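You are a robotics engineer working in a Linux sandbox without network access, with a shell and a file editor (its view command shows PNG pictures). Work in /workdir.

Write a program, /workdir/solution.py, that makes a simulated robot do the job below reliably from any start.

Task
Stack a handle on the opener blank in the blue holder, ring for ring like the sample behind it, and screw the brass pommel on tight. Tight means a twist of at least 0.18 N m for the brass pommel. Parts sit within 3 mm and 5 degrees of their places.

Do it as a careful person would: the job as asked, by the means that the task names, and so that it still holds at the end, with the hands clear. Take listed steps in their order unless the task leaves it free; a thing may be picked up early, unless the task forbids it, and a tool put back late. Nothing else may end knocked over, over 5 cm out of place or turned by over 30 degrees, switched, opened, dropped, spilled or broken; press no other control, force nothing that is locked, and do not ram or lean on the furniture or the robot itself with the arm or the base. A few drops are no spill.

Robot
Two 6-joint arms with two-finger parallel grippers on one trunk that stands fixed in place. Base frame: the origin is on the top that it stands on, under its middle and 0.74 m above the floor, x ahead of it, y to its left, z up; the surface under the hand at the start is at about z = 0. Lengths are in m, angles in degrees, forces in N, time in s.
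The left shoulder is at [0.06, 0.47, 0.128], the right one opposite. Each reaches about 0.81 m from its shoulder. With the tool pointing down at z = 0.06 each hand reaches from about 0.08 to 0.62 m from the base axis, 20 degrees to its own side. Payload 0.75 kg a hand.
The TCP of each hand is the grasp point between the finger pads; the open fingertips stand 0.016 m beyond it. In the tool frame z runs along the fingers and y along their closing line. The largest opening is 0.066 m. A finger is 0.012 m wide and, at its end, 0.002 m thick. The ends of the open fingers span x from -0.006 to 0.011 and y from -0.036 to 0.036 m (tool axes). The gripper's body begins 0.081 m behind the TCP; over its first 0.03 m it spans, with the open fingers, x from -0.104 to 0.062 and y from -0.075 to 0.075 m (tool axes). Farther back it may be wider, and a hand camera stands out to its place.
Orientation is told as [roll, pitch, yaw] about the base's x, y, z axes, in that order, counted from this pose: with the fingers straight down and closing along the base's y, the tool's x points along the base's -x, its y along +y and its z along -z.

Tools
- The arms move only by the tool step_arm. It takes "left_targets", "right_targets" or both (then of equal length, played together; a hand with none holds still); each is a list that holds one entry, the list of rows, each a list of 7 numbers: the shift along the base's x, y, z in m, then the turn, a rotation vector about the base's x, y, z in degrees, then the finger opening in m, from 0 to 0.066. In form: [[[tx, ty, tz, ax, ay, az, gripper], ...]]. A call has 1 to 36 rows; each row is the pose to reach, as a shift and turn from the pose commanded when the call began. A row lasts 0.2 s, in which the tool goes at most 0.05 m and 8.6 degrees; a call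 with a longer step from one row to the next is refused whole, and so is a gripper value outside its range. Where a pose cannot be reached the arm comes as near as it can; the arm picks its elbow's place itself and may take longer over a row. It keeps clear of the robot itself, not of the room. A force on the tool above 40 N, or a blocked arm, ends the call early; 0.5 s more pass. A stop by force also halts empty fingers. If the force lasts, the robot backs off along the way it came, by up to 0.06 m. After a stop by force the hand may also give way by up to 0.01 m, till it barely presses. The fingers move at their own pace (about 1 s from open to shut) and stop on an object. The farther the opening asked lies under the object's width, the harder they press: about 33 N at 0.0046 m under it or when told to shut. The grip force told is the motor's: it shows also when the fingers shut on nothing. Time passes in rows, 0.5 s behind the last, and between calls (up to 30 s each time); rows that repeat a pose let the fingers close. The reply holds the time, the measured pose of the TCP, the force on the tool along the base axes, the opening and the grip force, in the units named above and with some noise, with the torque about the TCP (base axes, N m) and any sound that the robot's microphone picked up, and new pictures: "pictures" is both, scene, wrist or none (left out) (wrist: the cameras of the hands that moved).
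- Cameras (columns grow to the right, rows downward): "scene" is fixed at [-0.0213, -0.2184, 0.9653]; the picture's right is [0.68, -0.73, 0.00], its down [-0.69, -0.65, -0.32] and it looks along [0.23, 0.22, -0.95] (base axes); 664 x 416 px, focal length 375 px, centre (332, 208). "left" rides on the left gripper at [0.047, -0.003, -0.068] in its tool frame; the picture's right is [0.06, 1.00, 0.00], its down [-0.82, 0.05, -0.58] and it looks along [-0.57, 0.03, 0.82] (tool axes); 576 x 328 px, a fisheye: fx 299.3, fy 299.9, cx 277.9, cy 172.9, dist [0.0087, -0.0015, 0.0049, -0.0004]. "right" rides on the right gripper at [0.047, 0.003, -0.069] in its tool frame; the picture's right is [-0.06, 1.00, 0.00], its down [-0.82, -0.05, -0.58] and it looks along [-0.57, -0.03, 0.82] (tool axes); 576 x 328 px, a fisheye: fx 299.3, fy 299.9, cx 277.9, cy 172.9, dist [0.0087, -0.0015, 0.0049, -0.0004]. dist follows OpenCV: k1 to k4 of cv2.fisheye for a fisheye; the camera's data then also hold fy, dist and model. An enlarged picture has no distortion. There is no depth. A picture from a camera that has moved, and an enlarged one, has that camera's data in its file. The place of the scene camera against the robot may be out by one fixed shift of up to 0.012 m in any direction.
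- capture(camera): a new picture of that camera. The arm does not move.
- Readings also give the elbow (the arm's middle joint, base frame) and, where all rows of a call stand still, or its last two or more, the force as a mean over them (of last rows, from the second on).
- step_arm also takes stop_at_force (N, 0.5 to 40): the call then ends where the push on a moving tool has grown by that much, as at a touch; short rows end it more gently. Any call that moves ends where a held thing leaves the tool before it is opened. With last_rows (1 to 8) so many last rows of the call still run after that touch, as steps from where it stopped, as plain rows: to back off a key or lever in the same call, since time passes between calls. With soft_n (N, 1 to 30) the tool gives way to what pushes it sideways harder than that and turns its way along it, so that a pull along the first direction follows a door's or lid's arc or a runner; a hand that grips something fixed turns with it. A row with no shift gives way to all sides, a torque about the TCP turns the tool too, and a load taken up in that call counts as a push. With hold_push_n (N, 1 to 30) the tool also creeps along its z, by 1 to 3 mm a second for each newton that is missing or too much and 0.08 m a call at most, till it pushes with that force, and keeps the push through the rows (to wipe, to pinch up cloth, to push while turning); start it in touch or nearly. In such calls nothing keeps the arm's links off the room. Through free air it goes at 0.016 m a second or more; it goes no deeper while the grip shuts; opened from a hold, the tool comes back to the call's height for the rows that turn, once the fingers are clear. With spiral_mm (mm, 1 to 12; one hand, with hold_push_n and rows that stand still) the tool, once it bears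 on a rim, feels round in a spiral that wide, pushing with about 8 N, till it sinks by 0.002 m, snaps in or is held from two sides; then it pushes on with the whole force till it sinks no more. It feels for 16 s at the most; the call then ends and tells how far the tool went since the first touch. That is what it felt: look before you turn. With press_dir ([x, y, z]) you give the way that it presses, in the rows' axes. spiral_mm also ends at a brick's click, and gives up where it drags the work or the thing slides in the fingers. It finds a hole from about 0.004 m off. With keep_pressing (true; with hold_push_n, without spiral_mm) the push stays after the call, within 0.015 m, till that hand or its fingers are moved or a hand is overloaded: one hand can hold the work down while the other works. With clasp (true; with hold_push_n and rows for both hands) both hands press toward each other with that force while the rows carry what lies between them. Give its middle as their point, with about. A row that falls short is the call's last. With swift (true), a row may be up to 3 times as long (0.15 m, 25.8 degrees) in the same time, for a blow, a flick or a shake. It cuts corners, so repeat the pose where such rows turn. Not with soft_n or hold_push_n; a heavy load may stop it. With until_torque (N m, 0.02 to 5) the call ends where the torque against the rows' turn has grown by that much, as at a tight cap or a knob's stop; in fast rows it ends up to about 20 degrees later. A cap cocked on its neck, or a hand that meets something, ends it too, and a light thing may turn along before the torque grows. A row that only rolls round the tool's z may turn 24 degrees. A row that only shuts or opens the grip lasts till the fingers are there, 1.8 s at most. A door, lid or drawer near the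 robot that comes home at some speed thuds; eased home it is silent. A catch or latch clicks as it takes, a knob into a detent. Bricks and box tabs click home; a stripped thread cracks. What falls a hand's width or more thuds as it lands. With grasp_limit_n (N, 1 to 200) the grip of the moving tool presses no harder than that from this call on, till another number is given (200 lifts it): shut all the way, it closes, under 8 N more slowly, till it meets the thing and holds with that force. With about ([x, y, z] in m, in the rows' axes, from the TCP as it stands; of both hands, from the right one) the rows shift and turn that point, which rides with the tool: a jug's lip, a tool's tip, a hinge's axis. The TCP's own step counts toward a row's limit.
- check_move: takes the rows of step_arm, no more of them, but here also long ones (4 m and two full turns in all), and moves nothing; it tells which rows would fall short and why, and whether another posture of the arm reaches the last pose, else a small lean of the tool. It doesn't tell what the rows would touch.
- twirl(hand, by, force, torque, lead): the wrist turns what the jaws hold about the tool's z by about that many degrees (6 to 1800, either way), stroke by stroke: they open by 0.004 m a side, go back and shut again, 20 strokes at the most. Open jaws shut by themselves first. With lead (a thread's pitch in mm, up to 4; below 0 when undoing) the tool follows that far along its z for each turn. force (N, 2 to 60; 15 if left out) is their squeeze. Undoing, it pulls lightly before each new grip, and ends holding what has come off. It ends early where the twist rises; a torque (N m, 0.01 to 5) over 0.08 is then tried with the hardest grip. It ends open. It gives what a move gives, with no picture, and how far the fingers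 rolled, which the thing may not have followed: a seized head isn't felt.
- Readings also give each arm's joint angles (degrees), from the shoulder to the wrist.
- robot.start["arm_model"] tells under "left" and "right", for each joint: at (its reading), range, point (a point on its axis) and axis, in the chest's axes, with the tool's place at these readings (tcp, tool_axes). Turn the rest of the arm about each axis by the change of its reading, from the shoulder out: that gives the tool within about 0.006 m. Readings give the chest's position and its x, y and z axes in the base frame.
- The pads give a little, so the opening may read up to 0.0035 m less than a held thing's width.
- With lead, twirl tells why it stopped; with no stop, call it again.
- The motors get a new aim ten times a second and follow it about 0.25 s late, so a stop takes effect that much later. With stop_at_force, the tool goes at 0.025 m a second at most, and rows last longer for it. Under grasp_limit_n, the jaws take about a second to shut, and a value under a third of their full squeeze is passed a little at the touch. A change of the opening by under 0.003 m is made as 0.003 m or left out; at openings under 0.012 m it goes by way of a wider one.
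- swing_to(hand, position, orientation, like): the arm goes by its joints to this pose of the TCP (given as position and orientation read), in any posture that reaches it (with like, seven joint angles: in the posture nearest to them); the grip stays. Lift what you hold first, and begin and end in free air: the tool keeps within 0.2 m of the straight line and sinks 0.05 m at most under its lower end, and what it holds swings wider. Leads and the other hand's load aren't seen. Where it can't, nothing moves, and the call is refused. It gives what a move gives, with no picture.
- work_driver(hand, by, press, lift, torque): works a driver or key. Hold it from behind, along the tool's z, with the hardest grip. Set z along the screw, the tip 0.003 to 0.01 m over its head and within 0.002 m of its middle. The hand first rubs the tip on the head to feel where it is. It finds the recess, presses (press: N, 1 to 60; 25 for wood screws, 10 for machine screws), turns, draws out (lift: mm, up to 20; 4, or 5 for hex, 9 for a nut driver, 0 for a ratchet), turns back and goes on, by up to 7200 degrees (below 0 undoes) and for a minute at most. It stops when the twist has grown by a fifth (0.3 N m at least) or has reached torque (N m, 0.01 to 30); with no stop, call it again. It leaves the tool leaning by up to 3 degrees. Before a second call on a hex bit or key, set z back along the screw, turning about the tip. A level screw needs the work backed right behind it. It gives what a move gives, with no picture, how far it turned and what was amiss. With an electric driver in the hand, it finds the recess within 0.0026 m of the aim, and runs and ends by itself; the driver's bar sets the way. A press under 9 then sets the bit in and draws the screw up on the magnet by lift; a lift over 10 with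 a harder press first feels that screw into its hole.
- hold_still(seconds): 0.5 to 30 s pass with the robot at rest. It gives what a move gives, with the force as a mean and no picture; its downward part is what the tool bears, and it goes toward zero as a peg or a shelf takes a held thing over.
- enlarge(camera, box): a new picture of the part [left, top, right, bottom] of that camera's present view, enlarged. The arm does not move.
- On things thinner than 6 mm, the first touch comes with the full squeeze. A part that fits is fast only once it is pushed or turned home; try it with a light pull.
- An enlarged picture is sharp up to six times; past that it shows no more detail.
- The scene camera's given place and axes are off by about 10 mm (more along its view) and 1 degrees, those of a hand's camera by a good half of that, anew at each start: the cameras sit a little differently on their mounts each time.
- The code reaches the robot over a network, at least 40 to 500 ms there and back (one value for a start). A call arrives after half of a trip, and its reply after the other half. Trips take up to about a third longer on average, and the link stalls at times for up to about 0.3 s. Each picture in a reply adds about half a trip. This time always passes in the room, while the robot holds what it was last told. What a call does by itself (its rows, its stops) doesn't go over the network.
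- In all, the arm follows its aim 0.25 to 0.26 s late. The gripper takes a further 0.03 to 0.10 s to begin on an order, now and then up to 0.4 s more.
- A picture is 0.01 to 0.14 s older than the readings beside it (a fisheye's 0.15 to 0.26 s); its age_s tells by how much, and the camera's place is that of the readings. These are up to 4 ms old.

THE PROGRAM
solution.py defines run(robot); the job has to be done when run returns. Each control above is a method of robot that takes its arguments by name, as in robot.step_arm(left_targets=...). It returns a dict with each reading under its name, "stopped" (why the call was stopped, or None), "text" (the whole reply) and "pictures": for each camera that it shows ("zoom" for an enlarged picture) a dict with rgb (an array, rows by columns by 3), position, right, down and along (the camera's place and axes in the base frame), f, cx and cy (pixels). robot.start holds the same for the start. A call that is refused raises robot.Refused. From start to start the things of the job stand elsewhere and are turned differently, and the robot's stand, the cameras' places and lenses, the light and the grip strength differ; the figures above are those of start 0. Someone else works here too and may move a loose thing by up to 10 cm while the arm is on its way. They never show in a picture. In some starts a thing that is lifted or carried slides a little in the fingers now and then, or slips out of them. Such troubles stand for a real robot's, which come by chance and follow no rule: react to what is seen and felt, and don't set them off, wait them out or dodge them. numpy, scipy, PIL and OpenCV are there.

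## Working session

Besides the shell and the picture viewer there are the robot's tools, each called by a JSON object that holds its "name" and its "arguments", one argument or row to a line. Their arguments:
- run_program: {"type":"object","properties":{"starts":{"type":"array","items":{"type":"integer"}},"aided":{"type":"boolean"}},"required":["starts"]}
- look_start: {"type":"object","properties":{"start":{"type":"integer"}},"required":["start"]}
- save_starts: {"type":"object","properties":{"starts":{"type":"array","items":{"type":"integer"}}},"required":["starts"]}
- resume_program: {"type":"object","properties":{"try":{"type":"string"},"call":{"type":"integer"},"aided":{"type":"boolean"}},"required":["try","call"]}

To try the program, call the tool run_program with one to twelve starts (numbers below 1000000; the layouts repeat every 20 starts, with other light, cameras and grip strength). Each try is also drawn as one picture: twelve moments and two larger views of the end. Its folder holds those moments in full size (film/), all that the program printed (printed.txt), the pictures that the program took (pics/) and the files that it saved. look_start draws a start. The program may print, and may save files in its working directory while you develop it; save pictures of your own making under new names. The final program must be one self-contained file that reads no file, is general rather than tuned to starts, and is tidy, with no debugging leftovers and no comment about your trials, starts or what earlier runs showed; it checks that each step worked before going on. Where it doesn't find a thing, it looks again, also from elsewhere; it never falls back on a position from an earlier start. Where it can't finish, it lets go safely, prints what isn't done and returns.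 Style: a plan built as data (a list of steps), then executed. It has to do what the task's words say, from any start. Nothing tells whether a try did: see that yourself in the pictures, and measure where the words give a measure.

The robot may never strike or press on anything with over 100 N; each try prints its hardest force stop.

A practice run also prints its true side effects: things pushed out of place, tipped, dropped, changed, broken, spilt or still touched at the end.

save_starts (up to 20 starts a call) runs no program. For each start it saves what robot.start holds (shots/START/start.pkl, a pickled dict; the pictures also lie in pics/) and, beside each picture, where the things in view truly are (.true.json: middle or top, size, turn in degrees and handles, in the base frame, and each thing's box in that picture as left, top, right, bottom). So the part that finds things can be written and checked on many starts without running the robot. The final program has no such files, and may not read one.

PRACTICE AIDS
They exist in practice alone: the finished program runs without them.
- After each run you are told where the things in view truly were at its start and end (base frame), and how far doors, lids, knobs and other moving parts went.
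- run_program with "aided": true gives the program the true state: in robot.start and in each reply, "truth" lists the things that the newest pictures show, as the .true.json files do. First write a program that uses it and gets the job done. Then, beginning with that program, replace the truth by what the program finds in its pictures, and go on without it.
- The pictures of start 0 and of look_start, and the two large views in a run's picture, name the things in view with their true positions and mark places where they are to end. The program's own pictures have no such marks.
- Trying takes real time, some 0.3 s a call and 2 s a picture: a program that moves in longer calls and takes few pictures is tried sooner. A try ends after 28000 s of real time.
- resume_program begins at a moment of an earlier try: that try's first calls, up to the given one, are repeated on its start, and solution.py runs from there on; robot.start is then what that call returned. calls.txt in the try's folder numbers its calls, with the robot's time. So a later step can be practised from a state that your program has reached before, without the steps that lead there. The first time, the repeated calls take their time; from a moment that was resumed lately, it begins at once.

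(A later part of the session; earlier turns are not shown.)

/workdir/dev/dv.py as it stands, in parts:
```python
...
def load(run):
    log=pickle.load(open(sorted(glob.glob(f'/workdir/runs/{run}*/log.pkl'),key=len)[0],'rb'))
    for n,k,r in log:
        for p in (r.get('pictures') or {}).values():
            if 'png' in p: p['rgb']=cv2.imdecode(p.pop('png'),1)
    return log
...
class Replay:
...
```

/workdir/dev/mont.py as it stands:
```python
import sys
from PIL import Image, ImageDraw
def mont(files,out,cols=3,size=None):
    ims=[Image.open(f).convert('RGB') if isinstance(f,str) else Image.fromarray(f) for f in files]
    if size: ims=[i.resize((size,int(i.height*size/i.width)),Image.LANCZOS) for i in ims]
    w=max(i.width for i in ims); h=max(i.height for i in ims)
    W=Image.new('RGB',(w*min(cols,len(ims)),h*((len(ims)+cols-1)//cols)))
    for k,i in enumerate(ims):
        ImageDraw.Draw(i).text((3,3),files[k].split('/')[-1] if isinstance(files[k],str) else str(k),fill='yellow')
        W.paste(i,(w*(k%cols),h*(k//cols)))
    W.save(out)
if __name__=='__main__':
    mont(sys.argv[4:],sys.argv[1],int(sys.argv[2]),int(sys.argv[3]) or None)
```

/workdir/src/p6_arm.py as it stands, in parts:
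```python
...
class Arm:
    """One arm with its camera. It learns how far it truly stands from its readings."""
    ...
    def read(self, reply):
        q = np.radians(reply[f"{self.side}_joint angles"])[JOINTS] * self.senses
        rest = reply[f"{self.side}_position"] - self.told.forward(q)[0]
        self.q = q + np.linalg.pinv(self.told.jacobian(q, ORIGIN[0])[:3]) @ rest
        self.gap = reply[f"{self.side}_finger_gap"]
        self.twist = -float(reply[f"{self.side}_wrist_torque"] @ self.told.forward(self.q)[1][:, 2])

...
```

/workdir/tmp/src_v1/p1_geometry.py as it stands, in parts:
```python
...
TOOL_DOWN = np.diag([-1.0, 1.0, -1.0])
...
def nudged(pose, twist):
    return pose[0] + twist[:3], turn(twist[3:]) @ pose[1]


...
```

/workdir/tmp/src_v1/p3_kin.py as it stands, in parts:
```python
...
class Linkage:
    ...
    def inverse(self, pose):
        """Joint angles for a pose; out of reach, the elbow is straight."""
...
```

View /workdir/tmp/m.png

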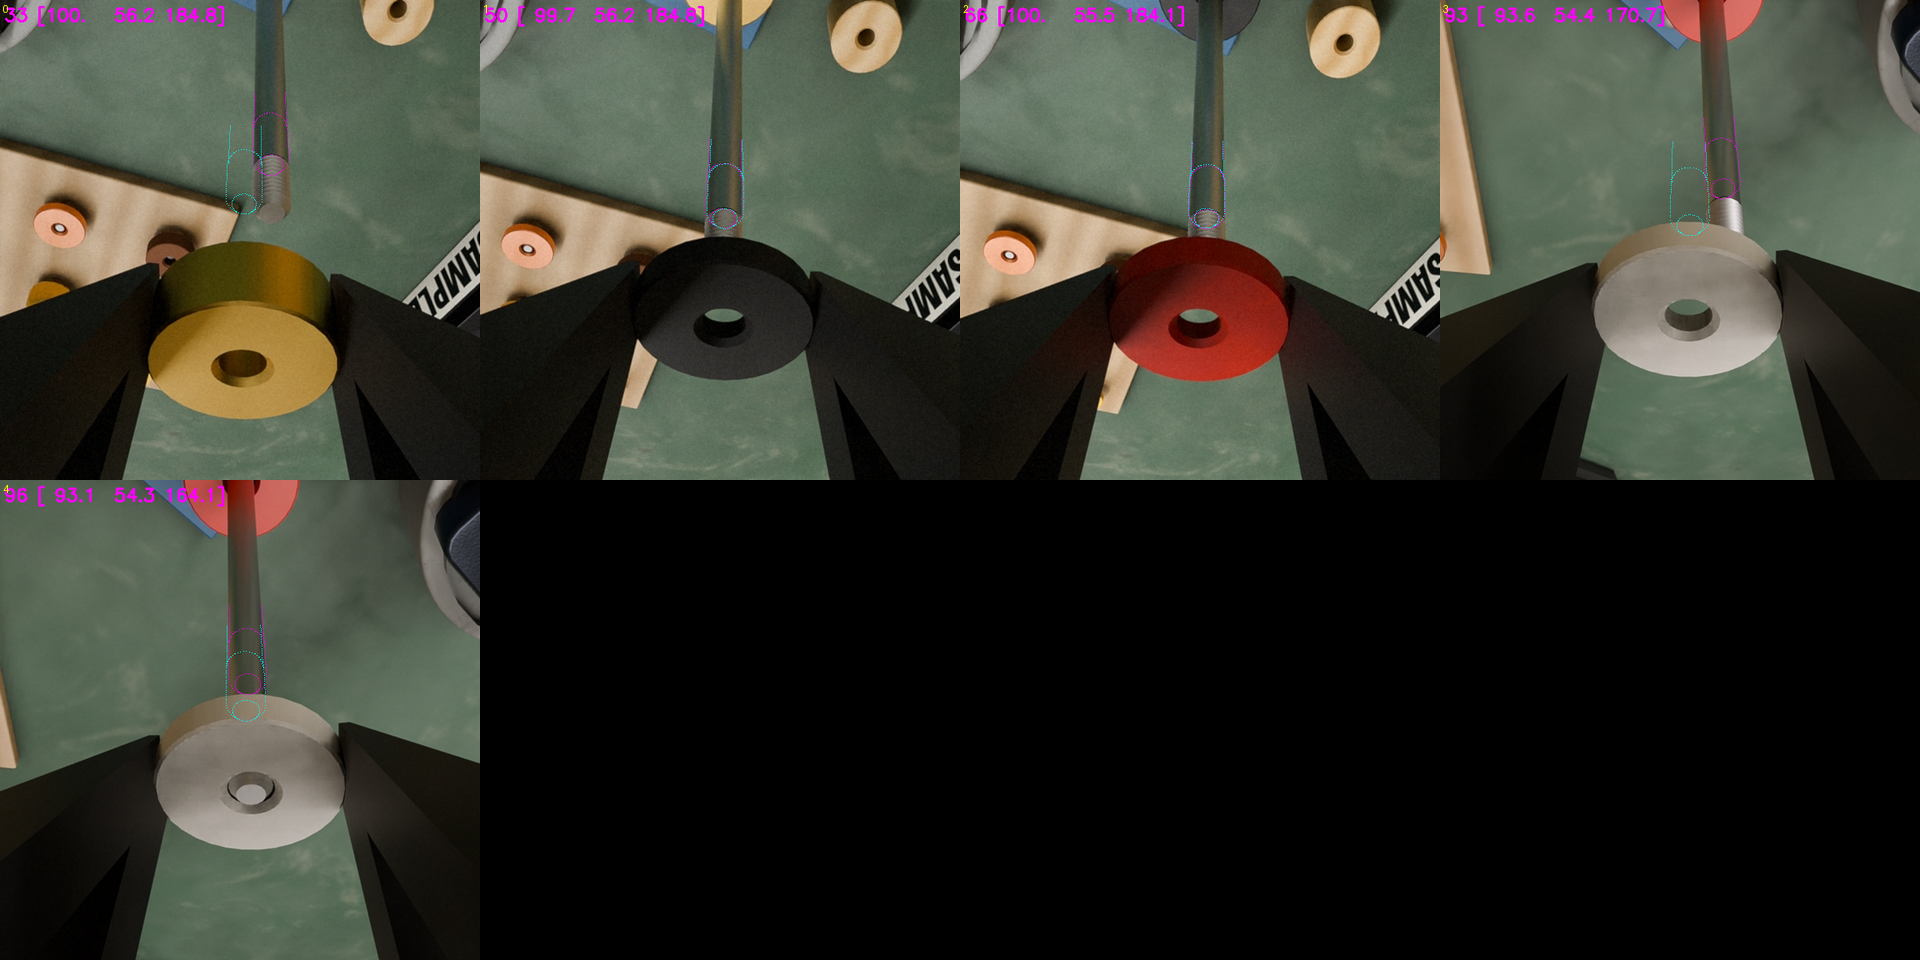

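```bash
cd /workdir; python3 dev/tr.py 016_start3 24 9999 2 2>&1 | cut -c1-200 | sed 's/  */ /g' | head -150
```

```text
[24 t50] play l 14 err [ 0.8 1. -1.1] dq [ 0.07 0.13 0.01 0.45 0.11 -0.53] move [-68.19 21.94 33.54 2.71 -82.81 -0.07] lead [-0.19 0.85 0.48 0.14 -0.21 0.14]
[25 t50] inspect l brass ferrule [206.7 127.5 22.5] tilt 0 drift [8.2 4.7 2.3]
[26 t52] play l 4 err [ 0.4 -0.7 1.3] dq [ 0.03 -0.14 -0.03 -0.08 -0.11 -0.37] move [ 1.82 6.19 -0.95 -2.93 -5.47 4.57] lead [-0.04 1. -0.45 -0.06 -0.1 0.51]
[27 t53] play l 1 err [-0.8 0.4 -0.7] dq [-0.01 0.01 0.2 -0.46 -0.22 0.43] move [-0.03 0. 0.25 0.07 -0.25 0.37] lead [-0.16 0.86 0.48 0.14 -0.21 0.14]
[27 t53] settle True [-0.9 0.4 -0.4]
[28 t54] play l 1 err [ 0. -1.6 1. ] dq [ 0.03 0.03 -0.26 -0.72 0.11 0.77] move [ 0.02 0.44 -0.29 0.41 0.15 -0.37] lead [-0.11 0.86 -0.48 0.14 0.21 -0.14]
[30 t57] play l 4 err [-1.1 0.1 0.2] dq [-0.09 -0.17 0.22 -0.28 -0.2 0.41] move [ 0. -4.29 -2.18 0.47 6.46 -0.51] lead [-0.02 -0.7 -0.7 0.42 0.41 -0.55]
[30 t57] !! stack ring 1 (brass ferrule): the brass ferrule can't be brought to the rod as it is held
[30 t57] SET DOWN left
[31 t59] play l 7 err [-0.9 1.2 -0.7] dq [ 0.16 -0.16 0.4 -0.65 -0.28 0.97] move [20.96 5.54 -2.29 1.76 -3.11 -2.97] lead [ 0.19 0.89 0.48 0.14 -0.21 -0.14]
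[32 t60] play l 3 err [-0.4 -0.2 -0.3] dq [-0.18 0.02 0.09 0.75 -0.15 -0.93] move [-0.16 3.36 0.92 0.65 -4.25 -0.97] lead [-0.01 0.87 0.39 -0.61 -0.06 0.79]
[33 t62] play l 4 err [ 1.9 -2.5 7.6] dq [ 0.06 -0.98 -0.19 -0.96 0.04 1.17] move [ 0.18 1.49 0.39 -0.75 -1.83 0.93] lead [ 0.13 1.87 0.67 0.82 -0.25 -1.03]
[35 t66] play l 3 err [-1.8 -3.5 -0.1] dq [-0.18 0.25 -0.34 -1.95 0.24 1.55] move [-0.02 -7.09 1.44 -0.16 5.65 0.15] lead [ 0.22 -1.11 0.82 1.82 -0.03 -1.44]
[35 t66] PICK l brass ferrule [342. 197.3 5.5] cost 1.55 tilt 26 mid [ 4. 0. 16.] tilts [26, 32, 38, 45, 54, 63]
[36 t67] play l 3 err [-1.1 -0.7 -1. ] dq [-0.01 0.16 -0.04 -0.86 0.11 0.47] move [ 0.01 -0.55 0.23 1.36 1.38 -1.37] lead [ 0.19 -0.87 0.48 0.14 0.21 -0.14]
[37 t67] inspect l brass ferrule [342. 197.3 5.5] tilt 0 drift [-0.3 0. 3. ]
[38 t70] play l 4 err [ 1.5 -1.9 1.5] dq [ 0.1 0.08 -0.46 -0.91 0.2 0.96] move [-0.03 6.07 -1.42 0.92 -4.88 -0.56] lead [-0.01 0.8 -0.02 1.05 -0.41 -1.1 ]
[39 t70] play l 1 err [-0.3 -3.1 1.1] dq [-0.16 0.04 -0.23 -1.21 -0.16 1.35] move [-0.1 0. 0.31 0.9 0.04 -0.95] lead [-0.19 0.76 0.48 0.14 -0.05 -0.14]
[40 t71] play l 1 err [-0.2 0.4 -0.7] dq [-0. 0.08 -0. 0.1 0.1 -0.34] move [ 0.16 0. 0.15 1.21 0.28 -1.36] lead [ 0.19 0.68 0.48 0.14 0.21 -0.14]
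[40 t71] settle True [-0.2 0.4 -1. ]
[41 t72] play l 1 err [ 0.4 0.5 -0. ] dq [ 0.09 0. -0.02 -0.02 0.04 0.37] move [-0. 0. 0.5 -0.09 -1.15 0.33] lead [ 0.09 0.68 0.48 -0.08 -0.21 0.14]
[43 t75] play l 4 err [-0.4 -1.1 0.4] dq [ 0.27 0.02 -0.11 -2.06 0.06 2.24] move [-0. -4.31 -1.91 -0.24 6.23 0.26] lead [-0.17 -0.9 -0.37 1.92 0.15 -2.1 ]
[43 t75] !! stack ring 1 (brass ferrule): the brass ferrule can't be brought to the rod as it is held
[43 t75] SET DOWN left
[44 t76] play l 3 err [-1.4 -1.3 -0.3] dq [-0.06 0.04 0. -1.06 0.02 0.97] move [-0.27 -0.1 0.97 1.35 -0.84 -1.67] lead [-0.19 -0.88 0.48 0.14 -0.21 -0.14]
[45 t77] play l 3 err [-0.7 0.9 0.1] dq [-0.02 -0.13 0.08 0.25 0.25 -0.03] move [ 0.06 3.14 1.43 1.06 -4.63 -0.97] lead [ 0.06 1.01 0.4 -0.11 -0.46 -0.11]
[46 t79] play l 4 err [ 1. -0.2 3.4] dq [-0. -0.5 -0.05 0.54 0.15 -0.33] move [ 0.02 1.52 0.41 -0.25 -2.12 0.03] lead [ 0.13 1.38 0.53 -0.68 -0.36 0.29]
[48 t81] play l 3 err [-1.5 -2.7 3.5] dq [-0.31 -0.39 -0.35 -0.77 0.65 0.99] move [-0.05 -7.14 1.28 -0.33 5.86 0.31] lead [ 0.24 -0.47 0.83 0.63 -0.44 -0.85]
[48 t81] PICK l brass ferrule [341.1 199.7 5.5] cost 1.55 tilt 26 mid [ 4. -0. 16.] tilts [26, 32, 38, 45, 54, 63]
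[49 t83] play l 3 err [-0.5 -2.8 4.1] dq [-0.29 -0.43 -0.32 -0.37 0.32 0.57] move [-0. 0.66 -0.27 -0.45 0.2 0.13] lead [ 0.19 0.86 -0.48 -0.14 0.21 -0.14]
[50 t83] inspect l brass ferrule [341.1 199.7 5.5] tilt 0 drift [-0.1 -0.3 2.9]
[51 t85] play l 4 err [-0.4 -0.5 -0.3] dq [-0.11 0.06 -0.01 0.07 -0.05 0.28] move [ 0.24 6.76 -1.18 0.43 -5.15 -0.68] lead [ 0.3 0.83 -0.47 0.07 -0.16 -0.42]
[51 t85] settle True [-0.4 -0.5 -0.3]
[52 t86] play l 1 err [-1.2 -0.6 -0.2] dq [-0.09 -0.01 0.04 -0.63 0.04 0.38] move [ 0.11 0.25 0.12 -0.07 -0.37 -0.28] lead [ 0.19 0.88 0.48 0.14 -0.21 -0.14]
[54 t89] play l 4 err [ 0.5 -0. 0.2] dq [-0.03 0.02 -0.05 0.37 -0.03 -0.44] move [ 0. -4.35 -1.91 0.34 6.26 -0.36] lead [ 0.22 -0.9 -0.43 -0.23 0.24 0.3 ]
[55 t93] play l 14 err [ 1.8 -2.4 -6.9] dq [-0.3 1.54 -1.65 1.15 0.68 -1.43] move [-23.61 39.55 -98.73 0.65 59.23 -0.67] lead [-0.19 1.16 -0.48 0.14 -0.21 -0.14]
[56 t93] load [ 1.6 -0.1 15.9] [-0.44 -0.01 -0.9 ] was [ 2.7 0. 15.5] [-0.44 -0. -0.9 ]
[56 t93] tip [296. -94.8 197.9]
[57 t94] play l 3 err [ 0.2 3.5 -3.3] dq [ 0.15 -0.98 2.29 -0.01 -0.92 0.15] move [ 0.7 -5.5 10.8 -1.51 -5.8 1.55] lead [ 0.19 -1.16 0.48 -0.14 -0.21 0.14]
[58 t95] play l 1 err [-2.8 0.2 4.2] dq [-0.21 -0.47 0.1 -0.09 0.09 -0.25] move [-0.15 0.98 -2.29 0.01 0.92 -0.15] lead [-0.19 1.16 -0.48 -0.03 0.21 -0.14]
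[58 t95] settle False [-2.8 0.1 4.2]
[58 t95] !! stack ring 1 (brass ferrule): the brass ferrule doesn't come to rest over the rod
[59 t97] play l 3 err [ 2.6 -0.3 -1. ] dq [ 0.25 0.49 -0.69 -0.11 0.2 0.48] move [ 0.21 2.51 -6.91 0.1 4.68 0.22] lead [ 0.19 1.16 -0.48 0.14 0.21 0.14]
[60 t97] load [ 1.9 -0.1 15.5] [-0.56 -0.01 -0.83] was [ 1.6 -0.1 15.9] [-0.44 -0.01 -0.9 ]
[60 t97] tip [295.8 -94.5 198.1]
[61 t99] play l 5 err [-2.9 -1.2 -2.4] dq [-0.23 0.18 0.03 -0.26 0.06 -0.05] move [ -3.67 -9.92 21.13 10.96 -17.58 -20.45] lead [-0.19 -1.13 0.48 0.14 -0.21 -0.14]
[62 t99] load [ 1.9 -0.1 15.5] [-0.56 -0.01 -0.83] was [ 1.9 -0.1 15.5] [-0.56 -0.01 -0.83]
[62 t99] tip [295.6 -93.9 197.6]
[63 t101] play l 2 err [2.1 1.1 0.5] dq [ 0.16 -0.02 -0.05 0.22 0.11 0.06] move [ 0.23 -0.69 2.96 0.48 -2.51 -0.46] lead [ 0.19 -1.13 0.48 0.14 -0.21 -0.14]
[64 t102] play l 1 err [-1.3 -0.4 0. ] dq [-0.11 -0.01 -0.01 -0.07 0.03 -0.34] move [-0.16 0. 0.09 -0.22 -0.15 -0.06] lead [-0.19 -1.13 0.48 -0.14 -0.21 -0.14]
[65 t102] play l 1 err [0.1 0.4 0. ] dq [ 0.05 -0.04 0.05 -0.09 0.03 -0.04] move [ 0.11 0. 0.02 0.07 -0.04 0.34] lead [ 0.19 -1.08 0.43 0.14 -0.21 0.14]
[65 t102] settle True [ 0.1 0.4 -0. ]
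[66 t104] play l 3 err [0.5 0.4 0.8] dq [-0.02 0.11 -0.36 0.23 0.44 -0.13] move [-0.05 -0.12 2.04 0.28 -1.89 -0.37] lead [ 0.02 -1.24 0.84 -0.09 -0.65 -0.01]
[67 t106] play l 10 err [0.2 0.3 1.8] dq [-0.09 -0.02 -0.36 0.4 0.63 0.18] move [ -0.15 3.12 15.17 2.91 -18.01 -4.98] lead [-0.1 1.15 0.84 -0.26 -0.84 -0.32]
[70 t109] play l 2 err [ 0.7 -0.4 3.2] dq [ 0.02 -0.04 -0.57 -0.06 0.63 0.68] move [-1.37 -7.22 9.78 1.75 -2.12 -2.88] lead [-0.21 -1.05 1.05 0.2 -0.84 -0.82]
[70 t109] PICK l black spacer [260.4 149.4 19.5] cost 0.50 tilt 26 mid [ 4. -0. 11.] tilts [26, 32, 38, 45, 54, 63]
[71 t111] play l 8 err [ 1.4 -1.6 6.9] dq [ 0.07 -0.82 -0.47 -0.05 0.57 0.57] move [ 14.15 -28.64 51.25 -16.14 -17.29 28.13] lead [ 0.19 -0.85 0.48 -0.14 -0.21 0.14]
[72 t111] inspect l black spacer [260.4 149.4 19.5] tilt 0 drift [7.7 5.2 1.8]
[73 t114] play l 5 err [-0. -0.3 0.2] dq [-0.02 0.04 -0.15 -0.06 0.23 -0.01] move [ 1.75 7.29 -0.63 -2.33 -5.92 3.31] lead [ 0.01 0.83 -0.33 -0.08 -0.44 0.15]
[73 t114] settle True [-0.1 -0.3 0.2]
[74 t114] play l 1 err [-0.7 0.6 -0.2] dq [-0.04 -0.12 0.23 -0.02 -0.14 -0.07] move [ 0.02 0.27 0.27 0.01 -0.65 0.07] lead [ 0.12 0.87 0.48 -0.03 -0.21 0.14]
[76 t117] play l 4 err [ 0.9 -1.7 1.1] dq [ 0.02 0.1 -0.3 -0.21 -0.03 0.47] move [-0. -4.31 -2.12 0.62 6.43 -0.67] lead [ 0.1 -0.97 -0.18 0.35 0.24 -0.61]
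[77 t121] play l 14 err [ 1.4 -2.1 -6.1] dq [-0.02 1.08 -0.88 0.24 0.21 0.09] move [-13.57 41.38 -97.59 9.77 57.54 -20.59] lead [-0.02 1.16 -0.48 0.14 -0.21 -0.14]
[78 t121] load [ 0.9 -0.2 10.3] [-0.44 -0. -0.9 ] was [ 1.9 0. 10.8] [-0.44 -0. -0.9 ]
[78 t121] tip [295.3 -94.5 198.4]
[79 t122] play l 2 err [-0.2 1.3 -2.7] dq [ 0.02 0.15 0.07 0.02 0.44 -0.04] move [ 0.03 -3.19 7.52 -0.34 -4.87 -0.66] lead [ 0.09 -1.16 0.48 -0.06 -0.21 -0.14]
[80 t123] play l 1 err [-0. -0.2 1. ] dq [ 0.05 -0.28 0.38 -0.17 -0.44 -0.24] move [-0.02 -0.15 -0.07 -0.02 -0.44 0.04] lead [-0.02 -1.16 -0.48 0.05 -0.21 0.14]
[80 t123] settle True [-0. -0.3 1. ]
[81 t125] play l 3 err [-1.4 0.2 -3.5] dq [-0.18 -0.31 1.21 0.25 -0.73 -0.61] move [-0.05 -0.49 2.85 0.24 -2. -0.09] lead [-0.01 -0.85 -0.73 -0.11 0.52 0.51]
[82 t127] play l 8 err [-0.1 1.8 -3.1] dq [ 0.01 0.02 0.45 0.17 0.02 -0.53] move [ 0.06 0.17 16.33 0.85 -16.47 -2.17] lead [ 0.18 1.15 0.03 -0.03 -0.23 0.39]
[85 t129] play l 2 err [-1.8 1.2 -1. ] dq [-0.13 -0.2 0.47 0.01 -0.04 -0.28] move [-1.23 -8.02 11.53 0.97 -3.27 -2.12] lead [-0.06 -0.93 0.01 0.13 -0.17 0.14]
[85 t129] PICK l red spacer [174.3 51.8 19.5] cost 0.50 tilt 26 mid [ 4. 0. 11.] tilts [26, 32, 38, 45, 54, 63]
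[86 t132] play l 8 err [-1.2 1.8 3.2] dq [-0.1 -0.76 0.31 0.04 0.3 -0.23] move [ -3.4 -23.51 48.86 -9.94 -27.53 23.43] lead [-0.19 -0.92 0.48 -0.14 -0.21 0.14]
[87 t132] inspect l red spacer [174.3 51.8 19.5] tilt 0 drift [9.3 5.4 2.8]
[88 t134] play l 5 err [ 0.3 -1.5 -0.6] dq [-0.03 0.29 -0.3 0.07 -0.02 -0.26] move [ 1.84 6.03 -1.39 -1.97 -4.48 3.56] lead [ 0.07 0.64 -0.18 -0.21 -0.19 0.4 ]
[89 t135] play l 1 err [ 0.8 -1. 0.8] dq [ 0.08 -0.03 -0.04 -0.14 -0.26 -0.05] move [ 0.04 -0. -0.27 -0.06 0.95 0.25] lead [ 0.19 0.67 -0.48 -0.14 0.21 0.14]
[89 t135] settle True [ 0.8 -1.2 0.3]
[90 t136] play l 1 err [-0.2 1.2 -1.6] dq [ 0.02 0.05 0.31 -0.01 -0.3 0.31] move [-0.09 0. 0.7 0.1 -1. 0.09] lead [-0.18 0.62 0.48 0.14 -0.21 0.14]
[92 t138] play l 4 err [-0.7 -1.7 1.2] dq [-0.06 0.08 -0.38 -0.4 0.26 0.44] move [ 0. -3.69 -1.94 0.31 5.63 -0.34] lead [-0.12 -1.01 -0.1 0.54 -0.05 -0.58]
[93 t142] play l 14 err [ 0.5 -0.3 -6.1] dq [ 0.12 0.17 0.75 -0.25 -0.44 -0.08] move [ 3.17 33.21 -86.83 9.35 54.76 -20.12] lead [ 0.19 1.16 -0.48 0.14 -0.21 -0.14]
[94 t142] load [ 0.9 -0.2 9.8] [-0.44 0. -0.9 ] was [ 2.1 -0. 10. ] [-0.44 0. -0.9 ]
[94 t142] tip [295.7 -94.3 198.2]
[95 t144] play l 2 err [-1.9 -0.6 -1.7] dq [-0.1 0.5 -0.74 -0.3 0.74 0.31] move [-0.19 -2.61 6.65 0.67 -4.53 -0.71] lead [-0.19 -1.16 0.48 0.14 -0.21 -0.14]
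[96 t145] play l 1 err [ 1.1 0.2 -1.1] dq [ 0.16 0.42 -0.65 -0.18 0.52 0.31] move [ 0.1 -0.5 0.74 0.3 -0.74 -0.31] lead [ 0.19 -1.16 0.48 0.14 -0.21 -0.14]
[97 t146] play l 1 err [-1.1 -0.8 1.5] dq [-0.19 -0.06 -0.09 0.21 -0.08 -0.39] move [-0.16 -0.42 0.65 0.18 -0.52 -0.31] lead [-0.19 -1.16 0.48 0.14 -0.21 -0.14]
[98 t147] play l 1 err [ 0.5 0.1 -0. ] dq [-0.01 -0.35 0.73 0.2 -0.65 -0.18] move [ 0.19 0. 0.22 -0.21 -0.02 0.38] lead [ 0.19 -1.16 0.48 -0.14 -0.21 0.14]
[98 t147] settle True [ 0.6 0.1 -0. ]
[99 t148] play l 3 err [0.8 2.3 5.4] dq [ 0.19 -0.56 0.01 -0.15 0.33 0.16] move [ 0.01 -0.35 2.37 -0.12 -1.69 -0.16] lead [ 0. -0.6 0.47 0.01 -0.54 -0.3 ]
[100 t149] play l 2 err [-1.6 1. 2.5] dq [-0.05 -0.68 0.78 -0.19 -0.3 0.19] move [-0.19 2.8 -8.38 -0.02 5.74 0.71] lead [-0.14 1.84 -1.26 0.15 0.51 -0.05]
[100 t149] !! stack ring 3 (red spacer): the red spacer caught on the rod's end
[101 t152] play l 6 err [ 1.4 -0.1 -1.7] dq [ 0.1 0.35 -0.35 0.08 0.17 0.15] move [ 5.19 0.59 -0.75 -15.18 0.21 33.75] lead [ 0.19 1.16 -0.48 -0.14 0.21 0.14]
[102 t152] load [ 0.9 -0.2 9.8] [-0.43 0. -0.9 ] was [ 0.9 -0.2 9.8] [-0.44 0. -0.9 ]
[102 t152] tip [296.2 -94.5 197.8]
[103 t153] play l 2 err [-1.1 0.2 3.2] dq [-0.02 0.05 -0.69 -0.21 0.62 0.02] move [-0.08 -1.45 4.97 -0.09 -3.44 0.28] lead [-0.1 -1.16 0.48 -0.14 -0.21 0.14]
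[104 t154] play l 1 err [-0.8 0.5 -0.8] dq [-0.04 -0.17 0.42 -0.02 -0.1 0.13] move [ 0.02 0. 0.59 0.21 -0.54 -0.03] lead [ 0.01 -1.16 0.48 0.14 -0.21 -0.06]
[105 t155] play l 1 err [ 1.2 -0.7 3.9] dq [-0.05 -0.05 -0.53 0.38 -0.07 -0.19] move [ 0.04 0. -0.09 0.02 -0.18 -0.11] lead [ 0.19 -1.12 0.16 0.14 -0.21 -0.14]
[105 t155] settle False [ 1.4 -0.8 3.9]
[105 t155] !! stack ring 3 (red spacer): the red spacer doesn't come to rest over the rod
[105 t155] SET DOWN left
[106 t159] play l 14 err [0.2 1.1 4.7] dq [-0.01 -1.01 0.49 0.83 -0.36 -1.01] move [ 20.67 -35.14 91.38 7.78 -56.59 -17.89] lead [ 0.19 0.88 0.48 0.14 -0.21 -0.14]
[107 t160] play l 4 err [ 0.8 -0.7 1.8] dq [ 0.15 -0.18 -0.14 -0.96 0.09 0.99] move [ 0.01 4.3 0.8 -0.65 -4.22 0.81] lead [ 0.04 1.06 0.62 0.82 -0.3 -0.85]
[108 t162] play l 4 err [ 2. -2.4 10.6] dq [ 0.01 -1.49 -0.28 -0.46 0.59 0.8 ] move [-0.15 1.64 0.58 1.07 -1.99 -1.1 ] lead [-0.2 2.37 0.76 0.6 -0.8 -0.94]
[110 t164] play l 3 err [-6.4 -7.5 0.8] dq [-1.15 -0.02 -0.19 -1.77 0.24 1.29] move [-0.04 -7.16 1.39 -0.23 5.77 0.21] lead [ 0.96 -0.84 0.67 1.63 -0.03 -1.15]
[110 t164] PICK l red spacer [342.1 197.5 2.5] cost 2.71 tilt 26 mid [ 7. 0. 15.] tilts [26, 32, 38, 45, 54, 63]
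[111 t166] play l 3 err [-3.9 -6.6 0.8] dq [-0.77 0.07 -0.11 -1.75 -0.38 1.47] move [ 0.3 1.18 -1.18 0.96 0.98 -1.37] lead [ 0.19 0.87 -0.48 0.14 0.21 -0.14]
[112 t166] inspect l red spacer [342.1 197.5 2.5] tilt 0 drift [0.8 0.1 2.9]
[113 t169] play l 4 err [-0.7 -0. -0.3] dq [-0.06 -0.02 0.08 -0.09 -0.01 -0.2 ] move [ 0.89 6.26 -1.57 1.58 -4.27 -1.2 ] lead [ 0.24 0.91 -0.56 0.18 -0.2 0.1 ]
[113 t169] settle True [-0.8 -0.1 -0.3]
[114 t170] play l 1 err [0.4 0.5 0.3] dq [-0.05 0.01 -0.18 0.92 0.41 -1.21] move [ 0.06 0.33 0.02 0.09 -0.4 0.21] lead [ 0.19 0.89 -0.19 0.14 -0.21 0.14]
[116 t173] play l 4 err [1. 0.4 1.1] dq [-0.14 -0.1 -0.14 1.33 0.18 -1.43] move [ 0. -4.28 -1.86 0.16 6.13 -0.17] lead [ 0.33 -0.8 -0.34 -1.19 0.03 1.29]
[116 t173] !! stack ring 3 (red spacer): the red spacer can't be brought to the rod as it is held
[116 t173] SET DOWN left
[117 t174] play l 3 err [-0.6 1.3 0.5] dq [-0.08 -0.22 0.07 0.74 0.39 -0.73] move [ 0.01 -0.11 1.14 -0.83 -0.98 1.03] lead [ 0.19 -0.89 0.48 -0.14 -0.21 0.14]
[118 t175] play l 3 err [-1.1 -1. -1.3] dq [-0.03 0.18 0.1 -1.15 -0.27 1.27] move [ 0.08 3.38 1.32 -0.74 -4.93 0.73] lead [ 0.22 0.71 0.38 1.01 0.06 -1.13]
[119 t177] play l 3 err [ 0.9 -2.7 3.6] dq [ 0.02 -0.38 -0.06 -1.46 -0.44 1.37] move [ 0.03 1.21 0.38 1.15 -1.61 -1.27] lead [ 0.17 1.27 0.54 1.6 0.23 -1.51]
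[121 t179] play l 3 err [ 5.3 3.6 -0.4] dq [ 1.01 0.17 -0.01 -0.26 -0.43 0.94] move [ 0.06 -7.08 1.37 0.37 5.71 -0.34] lead [-0.82 -1.04 0.49 0.4 0.64 -1.08]
[121 t179] PICK l red spacer [341. 197. 2.5] cost 2.71 tilt 26 mid [ 7. 0. 15.] tilts [26, 32, 38, 45, 54, 63]
[122 t182] play l 3 err [4.8 1.3 1.2] dq [ 0.66 0.14 -0.34 -0.05 -0.17 0.57] move [-0.36 0.43 -0.48 1.66 1.07 -1.77] lead [-0.19 0.87 -0.48 0.14 0.21 -0.14]
[123 t182] inspect l red spacer [341. 197. 2.5] tilt 0 drift [ 1.6 -1.2 2.9]
[124 t184] play l 4 err [-1.1 1.3 -0.9] dq [-0.08 -0.06 0.27 0.71 -0.01 -0.64] move [-0.62 6.43 -1.66 -0.01 -4.4 -0.46] lead [-0.11 0.95 -0.75 -0.62 -0.2 0.51]
[125 t185] play l 1 err [ 0.9 0.8 -0.4] dq [ 0.24 0.06 0.05 -0.38 -0.19 0.46] move [ 0.08 0. -0.16 -0.71 -0.16 0.64] lead [ 0.19 0.83 -0.48 -0.14 -0.21 0.14]
[125 t185] settle True [ 0.9 0.8 -0.2]
[126 t186] play l 1 err [ 0. -0.7 -0.1] dq [-0.27 0.07 -0.01 1.32 -0.18 -1.54] move [-0.24 0.3 -0.05 0.38 -0.05 -0.46] lead [-0.19 0.89 -0.47 0.14 -0.21 -0.14]
[128 t189] play l 4 err [-1. 2.5 -0.4] dq [-0.04 -0.28 0.38 0.98 0.12 -1.08] move [-0. -4.27 -1.84 0.11 6.11 -0.12] lead [-0.15 -0.61 -0.86 -0.84 0.09 0.94]
[128 t189] !! stack ring 3 (red spacer): the red spacer can't be brought to the rod as it is held
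[128 t189] SET DOWN left
[129 t190] play l 3 err [-0.3 3.8 -0.6] dq [ 0.28 -0.27 0.39 0.45 0.22 -0.53] move [ 0.44 -0.09 0.84 -0.65 -0.97 0.73] lead [ 0.19 -0.89 0.48 -0.14 -0.21 0.14]
[130 t192] play l 3 err [-1.3 -0.5 -0.7] dq [-0.31 0.03 0.13 0.74 -0.12 -0.83] move [-0.28 3.44 0.99 -0.45 -4.76 0.53] lead [ 0.12 0.85 0.35 -0.88 -0.09 0.97]
[131 t193] play l 3 err [ 0.1 -1.6 3.8] dq [-0.2 -0.6 0.19 0.34 -0.43 -0.23] move [ 0.31 1.37 0.34 -0.74 -1.75 0.83] lead [ 0.39 1.49 0.29 -0.48 0.22 0.37]
[133 t195] play l 3 err [-4.9 -4.8 -0.5] dq [-1.07 0.03 0.07 0.18 -0.09 -0.67] move [-0.03 -7.1 1.38 -0.18 5.71 0.17] lead [ 1.19 -0.9 0.41 -0.32 0.3 0.81]
[133 t195] PICK l red spacer [340.3 198.3 2.5] cost 2.71 tilt 26 mid [ 7. 0. 15.] tilts [26, 32, 38, 45, 54, 63]
[134 t198] play l 3 err [-4.8 -5.9 0.3] dq [-1.02 0.07 -0.15 -0.66 0.03 0.17] move [ 0.09 0.44 -0.44 -0.85 0.88 0.83] lead [ 0.19 0.87 -0.48 -0.14 0.21 0.14]
[135 t198] inspect l red spacer [340.3 198.3 2.5] tilt 0 drift [ 0.3 -0.1 2.8]
[136 t200] play l 4 err [ 0.2 -0.1 -0.7] dq [-0.04 0.13 0.01 0.28 -0.18 -0.19] move [ 1.05 6.29 -1.48 0.62 -4.76 -0.11] lead [ 0.23 0.75 -0.49 -0.15 -0.03 0.06]
[136 t200] settle True [ 0.2 -0.1 -0.7]
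[137 t201] play l 1 err [-0.4 -0.1 -0.6] dq [-0.06 0.02 0.2 -0.02 -0.37 0.11] move [ 0.04 0.17 0.09 -0.28 -0.23 0.19] lead [ 0.19 0.89 0.2 -0.14 -0.21 0.14]
[139 t204] play l 4 err [-0.5 1.5 -0.5] dq [-0.07 -0.07 0.13 0.84 0.21 -1.03] move [ 0. -4.35 -1.84 0.07 6.19 -0.07] lead [ 0.26 -0.81 -0.61 -0.8 0. 0.98]
[139 t204] !! stack ring 3 (red spacer): the red spacer can't be brought to the rod as it is held
[139 t204] SET DOWN left
[140 t205] play l 3 err [-1.7 1.7 -1.2] dq [-0.16 -0.05 0.15 0.74 0.47 -0.83] move [ 0.11 0.18 0.44 -0.65 -0.88 0.63] lead [ 0.19 0.88 0.48 -0.14 -0.21 0.14]
[141 t206] play l 3 err [-0. 0. -0.5] dq [-0.13 0.04 0.11 0.85 -0.25 -1.23] move [ 0.16 3.25 1.22 -0.74 -5.03 0.83] lead [ 0.32 0.84 0.37 -0.99 0.04 1.37]
[142 t208] play l 3 err [ 1.2 -0.9 4.1] dq [-0.12 -0.62 0.15 1.15 -0.43 -1.53] move [ 0.13 1.38 0.37 -0.85 -1.65 1.23] lead [ 0.31 1.51 0.33 -1.29 0.22 1.67]
[144 t210] play l 3 err [-2.5 -2.5 -0.2] dq [-1.01 -0.05 0.21 2.41 -0.39 -3.52] move [ 0.05 -7.15 1.42 0.3 5.74 -0.28] lead [ 1.2 -0.81 0.27 -2.27 0.6 3.38]
[144 t210] PICK l red spacer [341.4 199. 2.5] cost 2.71 tilt 26 mid [ 7. 0. 15.] tilts [26, 32, 38, 45, 54, 63]
[145 t213] play l 3 err [-2.7 -4.2 0.8] dq [-1.22 0.02 -0.17 2.34 0.04 -3.23] move [-0.1 0.84 -1.17 -1.34 1.72 1.93] lead [ 0.19 0.87 -0.48 -0.14 0.21 0.14]
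[146 t213] inspect l red spacer [341.4 199. 2.5] tilt 0 drift [0.2 0.2 3. ]
[147 t216] play l 4 err [-1.2 -1. 0. ] dq [-0.33 0. -0.07 0.61 0.19 -0.83] move [ 1.27 6.24 -1.4 -2.4 -4.73 3.33] lead [ 0.51 0.88 -0.41 -0.75 -0.4 0.97]
[148 t216] play l 1 err [-0.5 -2. 0.1] dq [-0.25 0.11 -0.11 -0. -0.16 -0.12] move [ 0.33 0. 0.06 -0.6 -0.17 0.82] lead [ 0.19 0.77 0.28 -0.14 -0.21 0.14]
[149 t217] play l 1 err [-0.6 -0.4 0.1] dq [-0.03 -0.02 0.01 -0.49 0.04 0.57] move [ 0.25 -0. -0.08 -0.01 0.47 0.13] lead [ 0.19 0.8 -0.48 -0.14 0.21 0.14]
[149 t217] settle True [-0.6 -0.5 -0.2]
```

```bash
cd /workdir; cat > dev/id1.py <<'E'
from dv import *
def series(run,h):
    L=load(run); A=Arm(Replay(L),h); aim=None; D=[]
    for i,(n,k,r) in enumerate(L):
        if 'refused' in r: continue
        if n=='swing_to' and k['hand']==h:
            aim=(np.array(k['position']),Rotation.from_euler('xyz',k['orientation'],degrees=True).as_matrix()@TOOL_DOWN); A.read(r); D.append((i,A.told.inverse(aim)[None],A.q,r,0))
        if n=='step_arm' and h+'_targets' in k and aim is not None:
            rows=np.array(k[h+'_targets'][0]); P=[nudged(aim,np.r_[w[:3],np.radians(w[3:6])]) for w in rows]
            A.read(r); aim=P[-1]
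            if r['stopped']: aim=None; continue
            D.append((i,np.array([A.told.inverse(p) for p in P]),A.q,r,len(rows)))
    return A,D
if __name__=='__main__':
    A,D=series(sys.argv[1],sys.argv[2]); a,b=int(sys.argv[3]),int(sys.argv[4])
    np.set_printoptions(precision=2,formatter={'float':lambda x:'%6.2f'%x})
    for (i0,Q0,q0,_,_),(i,Q,q,r,n) in zip(D,D[1:]):
        if a<=i<=b: print('%3d %2d'%(i,n),'q',np.degrees(q).round().astype(int),'daim',np.degrees(Q[-1]-Q0[-1]),'dq',np.degrees(q-q0),'aim-q',np.degrees(Q[-1]-q))
E
python3 dev/id1.py 016_start3 left 5 66 | sed 's/\[ */[/g'
```

```text
  6 19 q [-55 -10  93   0  99  47] daim [-55.01  13.18  -5.92  -0.28  -7.36  46.80] dq [-54.50  13.46  -5.82  -0.19  -7.29  47.10] aim-q [-0.29  -1.64   0.21  -0.02  -0.49   0.04]
  8 10 q [-69  16  65   3  87  -1] daim [-14.64  28.11 -28.81   3.14 -11.25 -48.31] dq [-14.87  26.80 -27.98   3.02 -11.39 -48.00] aim-q [-0.06  -0.34  -0.63   0.09  -0.35  -0.27]
 10  9 q [-75  -6 103   3  81 -44] daim [-6.03 -23.90  39.01  -0.70  -6.48 -42.59] dq [-6.01 -22.48  38.18  -0.50  -6.42 -42.50] aim-q [-0.08  -1.76   0.21  -0.10  -0.41  -0.36]
 12 12 q [0 -25  98   0 106   0] daim [75.78 -17.98  -5.54  -2.50  25.36  43.88] dq [75.23 -18.49  -4.55  -2.46  24.82  43.20] aim-q [0.47  -1.25  -0.78  -0.14   0.14   0.32]
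 24 15 q [-68  -3 132   3  23  -1] daim [-68.74  23.19  34.53   3.03 -83.35  -0.67] dq [-68.12  22.07  33.56   3.16 -82.70  -0.60] aim-q [-0.15  -0.13   0.20  -0.27  -0.51   0.25]
 26  5 q [-66   4 131   0  17   3] daim [2.00   6.21  -1.91  -3.21  -5.47   4.57] dq [1.85   6.06  -0.98  -3.01  -5.58   4.20] aim-q [-0.00   0.02  -0.73  -0.47  -0.41   0.62]
 27  1 q [-66   4 131   0  17   4] daim [-0.16  -0.14   1.18   0.27  -0.36   0.00] dq [-0.05   0.01   0.45  -0.39  -0.47   0.80] aim-q [-0.12  -0.12  -0.01   0.18  -0.29  -0.18]
 28  1 q [-66   4 131  -1  17   4] daim [0.09   0.45  -1.25   0.41   0.57  -0.65] dq [0.05   0.47  -0.55  -0.31   0.26   0.40] aim-q [-0.07  -0.14  -0.70   0.91   0.01  -1.23]
 29  1 q [-66   4 131   1  17   3] daim [0.00   0.00   0.00   0.00   0.00   0.00] dq [0.01   0.04  -0.06   1.32   0.03  -1.80] aim-q [-0.08  -0.19  -0.64  -0.41  -0.01   0.57]
 30  4 q [-67   0 129   1  23   2] daim [0.00  -6.02  -2.18   0.47   6.46  -0.51] dq [-0.09  -4.45  -1.96   0.19   6.26  -0.10] aim-q [0.01  -1.75  -0.86  -0.13   0.19   0.16]
 31  8 q [-45   5 127   2  20   1] daim [21.17   7.12  -1.11   1.48  -3.73  -2.57] dq [21.12   5.38  -1.89   1.10  -3.39  -2.00] aim-q [0.06  -0.01  -0.08   0.24  -0.15  -0.41]
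 32  3 q [-46   8 128   4  16  -1] daim [-0.54   3.36   0.92   0.65  -4.25  -0.97] dq [-0.34   3.38   1.01   1.41  -4.40  -1.90] aim-q [-0.14  -0.02  -0.17  -0.51   0.00   0.52]
 33  5 q [-46   9 128   2  14   1] daim [0.38   1.50   0.48  -0.28  -1.98   0.28] dq [0.24   0.51   0.20  -1.71  -1.79   2.10] aim-q [0.00   0.97   0.11   0.92  -0.19  -1.30]
 34  1 q [-45   9 128   3  14  -1] daim [0.00   0.00   0.00   0.00   0.00   0.00] dq [0.07  -0.12   0.02   1.70   0.11  -1.50] aim-q [-0.06   1.09   0.09  -0.78  -0.30   0.20]
 35  3 q [-46   2 129   1  20   1] daim [-0.12  -9.83   1.25  -1.10   6.11   1.29] dq [-0.21  -6.85   1.10  -2.10   5.90   1.70] aim-q [0.03  -1.89   0.23   0.23  -0.09  -0.21]
 36  4 q [-46   2 130   2  21   0] daim [-0.02  -0.30  -0.11  -0.32   1.63  -0.07] dq [-0.01  -0.39   0.19   0.50   1.49  -0.90] aim-q [0.01  -1.80  -0.06  -0.59   0.05   0.62]
 38  5 q [-46   8 128   2  17   0] daim [-0.12   7.82  -2.38   0.92  -5.30  -0.56] dq [0.08   6.15  -1.88   0.01  -4.68   0.40] aim-q [-0.19  -0.13  -0.56   0.32  -0.57  -0.34]
 39  1 q [-46   8 128   2  17   1] daim [-0.28   0.00   0.81  -0.01   0.24   0.01] dq [-0.27   0.04   0.09  -0.31  -0.11   0.40] aim-q [-0.20  -0.18   0.16   0.62  -0.21  -0.73]
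 40  1 q [-46   8 128   3  17  -1] daim [0.54   0.00   0.15   1.21   0.54  -1.36] dq [0.16   0.08   0.15   1.31   0.38  -1.70] aim-q [0.18  -0.25   0.17   0.52  -0.05  -0.38]
 41  1 q [-46   8 128   3  16   0] daim [-0.01   0.00   0.50  -0.32  -1.57   0.61] dq [0.09   0.00   0.49  -0.10  -1.11   0.70] aim-q [0.08  -0.26   0.18   0.30  -0.51  -0.47]
 42  1 q [-46   8 128   4  16  -1] daim [0.00   0.00   0.00   0.00   0.00   0.00] dq [0.03   0.01   0.06   0.90  -0.27  -1.10] aim-q [0.05  -0.26   0.12  -0.60  -0.24   0.63]
 43  4 q [-45   4 126   1  22   1] daim [-0.00  -5.88  -2.87  -0.30   6.65   0.26] dq [0.27  -4.30  -2.02  -2.30   6.29   2.50] aim-q [-0.21  -1.84  -0.74   1.40   0.11  -1.62]
 44  4 q [-46   3 127   2  21   0] daim [-0.29  -0.08   1.83  -0.43  -1.20   0.29] dq [-0.33  -0.06   0.97   0.29  -0.82  -0.70] aim-q [-0.17  -1.86   0.12   0.68  -0.27  -0.63]
 45  3 q [-46   6 129   3  17  -1] daim [0.30   4.90   1.43   1.06  -4.63  -0.97] dq [0.04   3.01   1.50   1.31  -4.38  -1.00] aim-q [0.09   0.03   0.04   0.43  -0.51  -0.60]
 46  5 q [-46   7 129   3  15  -1] daim [0.08   1.39   0.49  -0.28  -1.88   0.10] dq [0.02   1.02   0.36   0.29  -1.98  -0.30] aim-q [0.16   0.40   0.17  -0.14  -0.41  -0.20]
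 47  1 q [-45   8 129   4  14  -2] daim [0.00   0.00   0.00   0.00   0.00   0.00] dq [0.46   0.39   0.14   1.01  -0.23  -1.10] aim-q [-0.30   0.01   0.03  -1.15  -0.19   0.90]
 48  3 q [-45   0 130   3  21  -1] daim [-0.26  -9.39   1.23   0.21   6.43   0.16] dq [-0.37  -7.54   0.93  -1.09   6.51   1.30] aim-q [-0.20  -1.84   0.33   0.16  -0.27  -0.24]
 49  4 q [-46   1 130   2  22   0] daim [-0.06   1.99  -1.58  -1.22   0.84   1.06] dq [-0.29   0.23  -0.59  -0.82   0.52   0.70] aim-q [0.03  -0.07  -0.66  -0.24   0.06   0.12]
 51  5 q [-46   7 129   3  16   0] daim [0.24   6.78  -1.18   0.71  -5.57  -0.68] dq [0.13   6.82  -1.19   0.51  -5.20  -0.40] aim-q [0.14  -0.11  -0.65  -0.04  -0.31  -0.16]
 52  1 q [-46   8 129   2  16   0] daim [0.00   0.31   1.07  -0.27  -0.42  -0.00] dq [0.02   0.24   0.16  -0.70  -0.32   0.10] aim-q [0.12  -0.04   0.26   0.39  -0.40  -0.26]
 53  1 q [-45   8 129   1  16   1] daim [0.00   0.00   0.00   0.00   0.00   0.00] dq [0.17   0.04   0.17  -0.80  -0.22   1.20] aim-q [-0.05  -0.08   0.09   1.19  -0.18  -1.46]
 54  4 q [-45   3 127   2  22   0] daim [-0.00  -6.12  -2.87   0.34   6.68  -0.36] dq [-0.03  -4.34  -1.95   0.71   6.23  -0.80] aim-q [-0.02  -1.86  -0.83   0.82   0.26  -1.03]
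 55 16 q [-69  44  27   4  82  -2] daim [-24.02  41.62 -98.78   1.02  58.79  -1.11] dq [-23.91  41.09 -100.38   1.80  59.91  -2.10] aim-q [-0.13  -1.34   0.78   0.04  -0.86  -0.03]
 57  4 q [-69  38  40   2  75   0] daim [1.08  -7.83  11.76  -1.79  -5.80   1.83] dq [0.85  -6.49  13.09  -1.52  -6.72   1.70] aim-q [0.10  -2.67  -0.55  -0.23   0.06   0.10]
 58  1 q [-69  38  37   2  76  -1] daim [-0.53   3.30  -3.25   0.02   1.34  -0.43] dq [-0.35   0.51  -2.18  -0.09   1.01  -0.40] aim-q [-0.07   0.11  -1.61  -0.13   0.39   0.07]
 59  5 q [-68  41  30   2  81   0] daim [0.59   2.51  -6.91   0.27   4.68   0.50] dq [0.46   3.00  -7.61  -0.01   4.89   0.70] aim-q [0.06  -0.38  -0.92   0.16   0.19  -0.12]
 61  7 q [-72  32  51  13  64 -20] daim [-4.05 -12.20  22.09  10.96 -18.00 -20.73] dq [-3.89  -9.74  21.17  10.71 -17.51 -20.50] aim-q [-0.10  -2.84   0.01   0.41  -0.29  -0.35]
 63  3 q [-72  31  54  14  61 -21] daim [0.61  -0.69   2.96   0.48  -2.51  -0.46] dq [0.39  -0.71   2.90   0.70  -2.39  -0.40] aim-q [0.13  -2.82   0.06   0.19  -0.41  -0.41]
 64  1 q [-72  31  54  13  61 -21] daim [-0.54   0.00   0.09  -0.50  -0.15  -0.06] dq [-0.27  -0.01   0.08  -0.29  -0.12  -0.40] aim-q [-0.14  -2.82   0.07  -0.02  -0.44  -0.08]
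 65  1 q [-72  31  54  13  61 -21] daim [0.49   0.00   0.02   0.27  -0.04   0.62] dq [0.16  -0.04   0.07  -0.01  -0.02   0.30] aim-q [0.19  -2.77   0.01   0.27  -0.46   0.24]
 66  4 q [-72  31  56  14  60 -21] daim [-0.24  -0.17   2.09   0.28  -1.89  -0.65] dq [-0.07  -0.02   1.68   0.51  -1.46  -0.50] aim-q [0.02  -2.93   0.43   0.04  -0.90   0.09]
```

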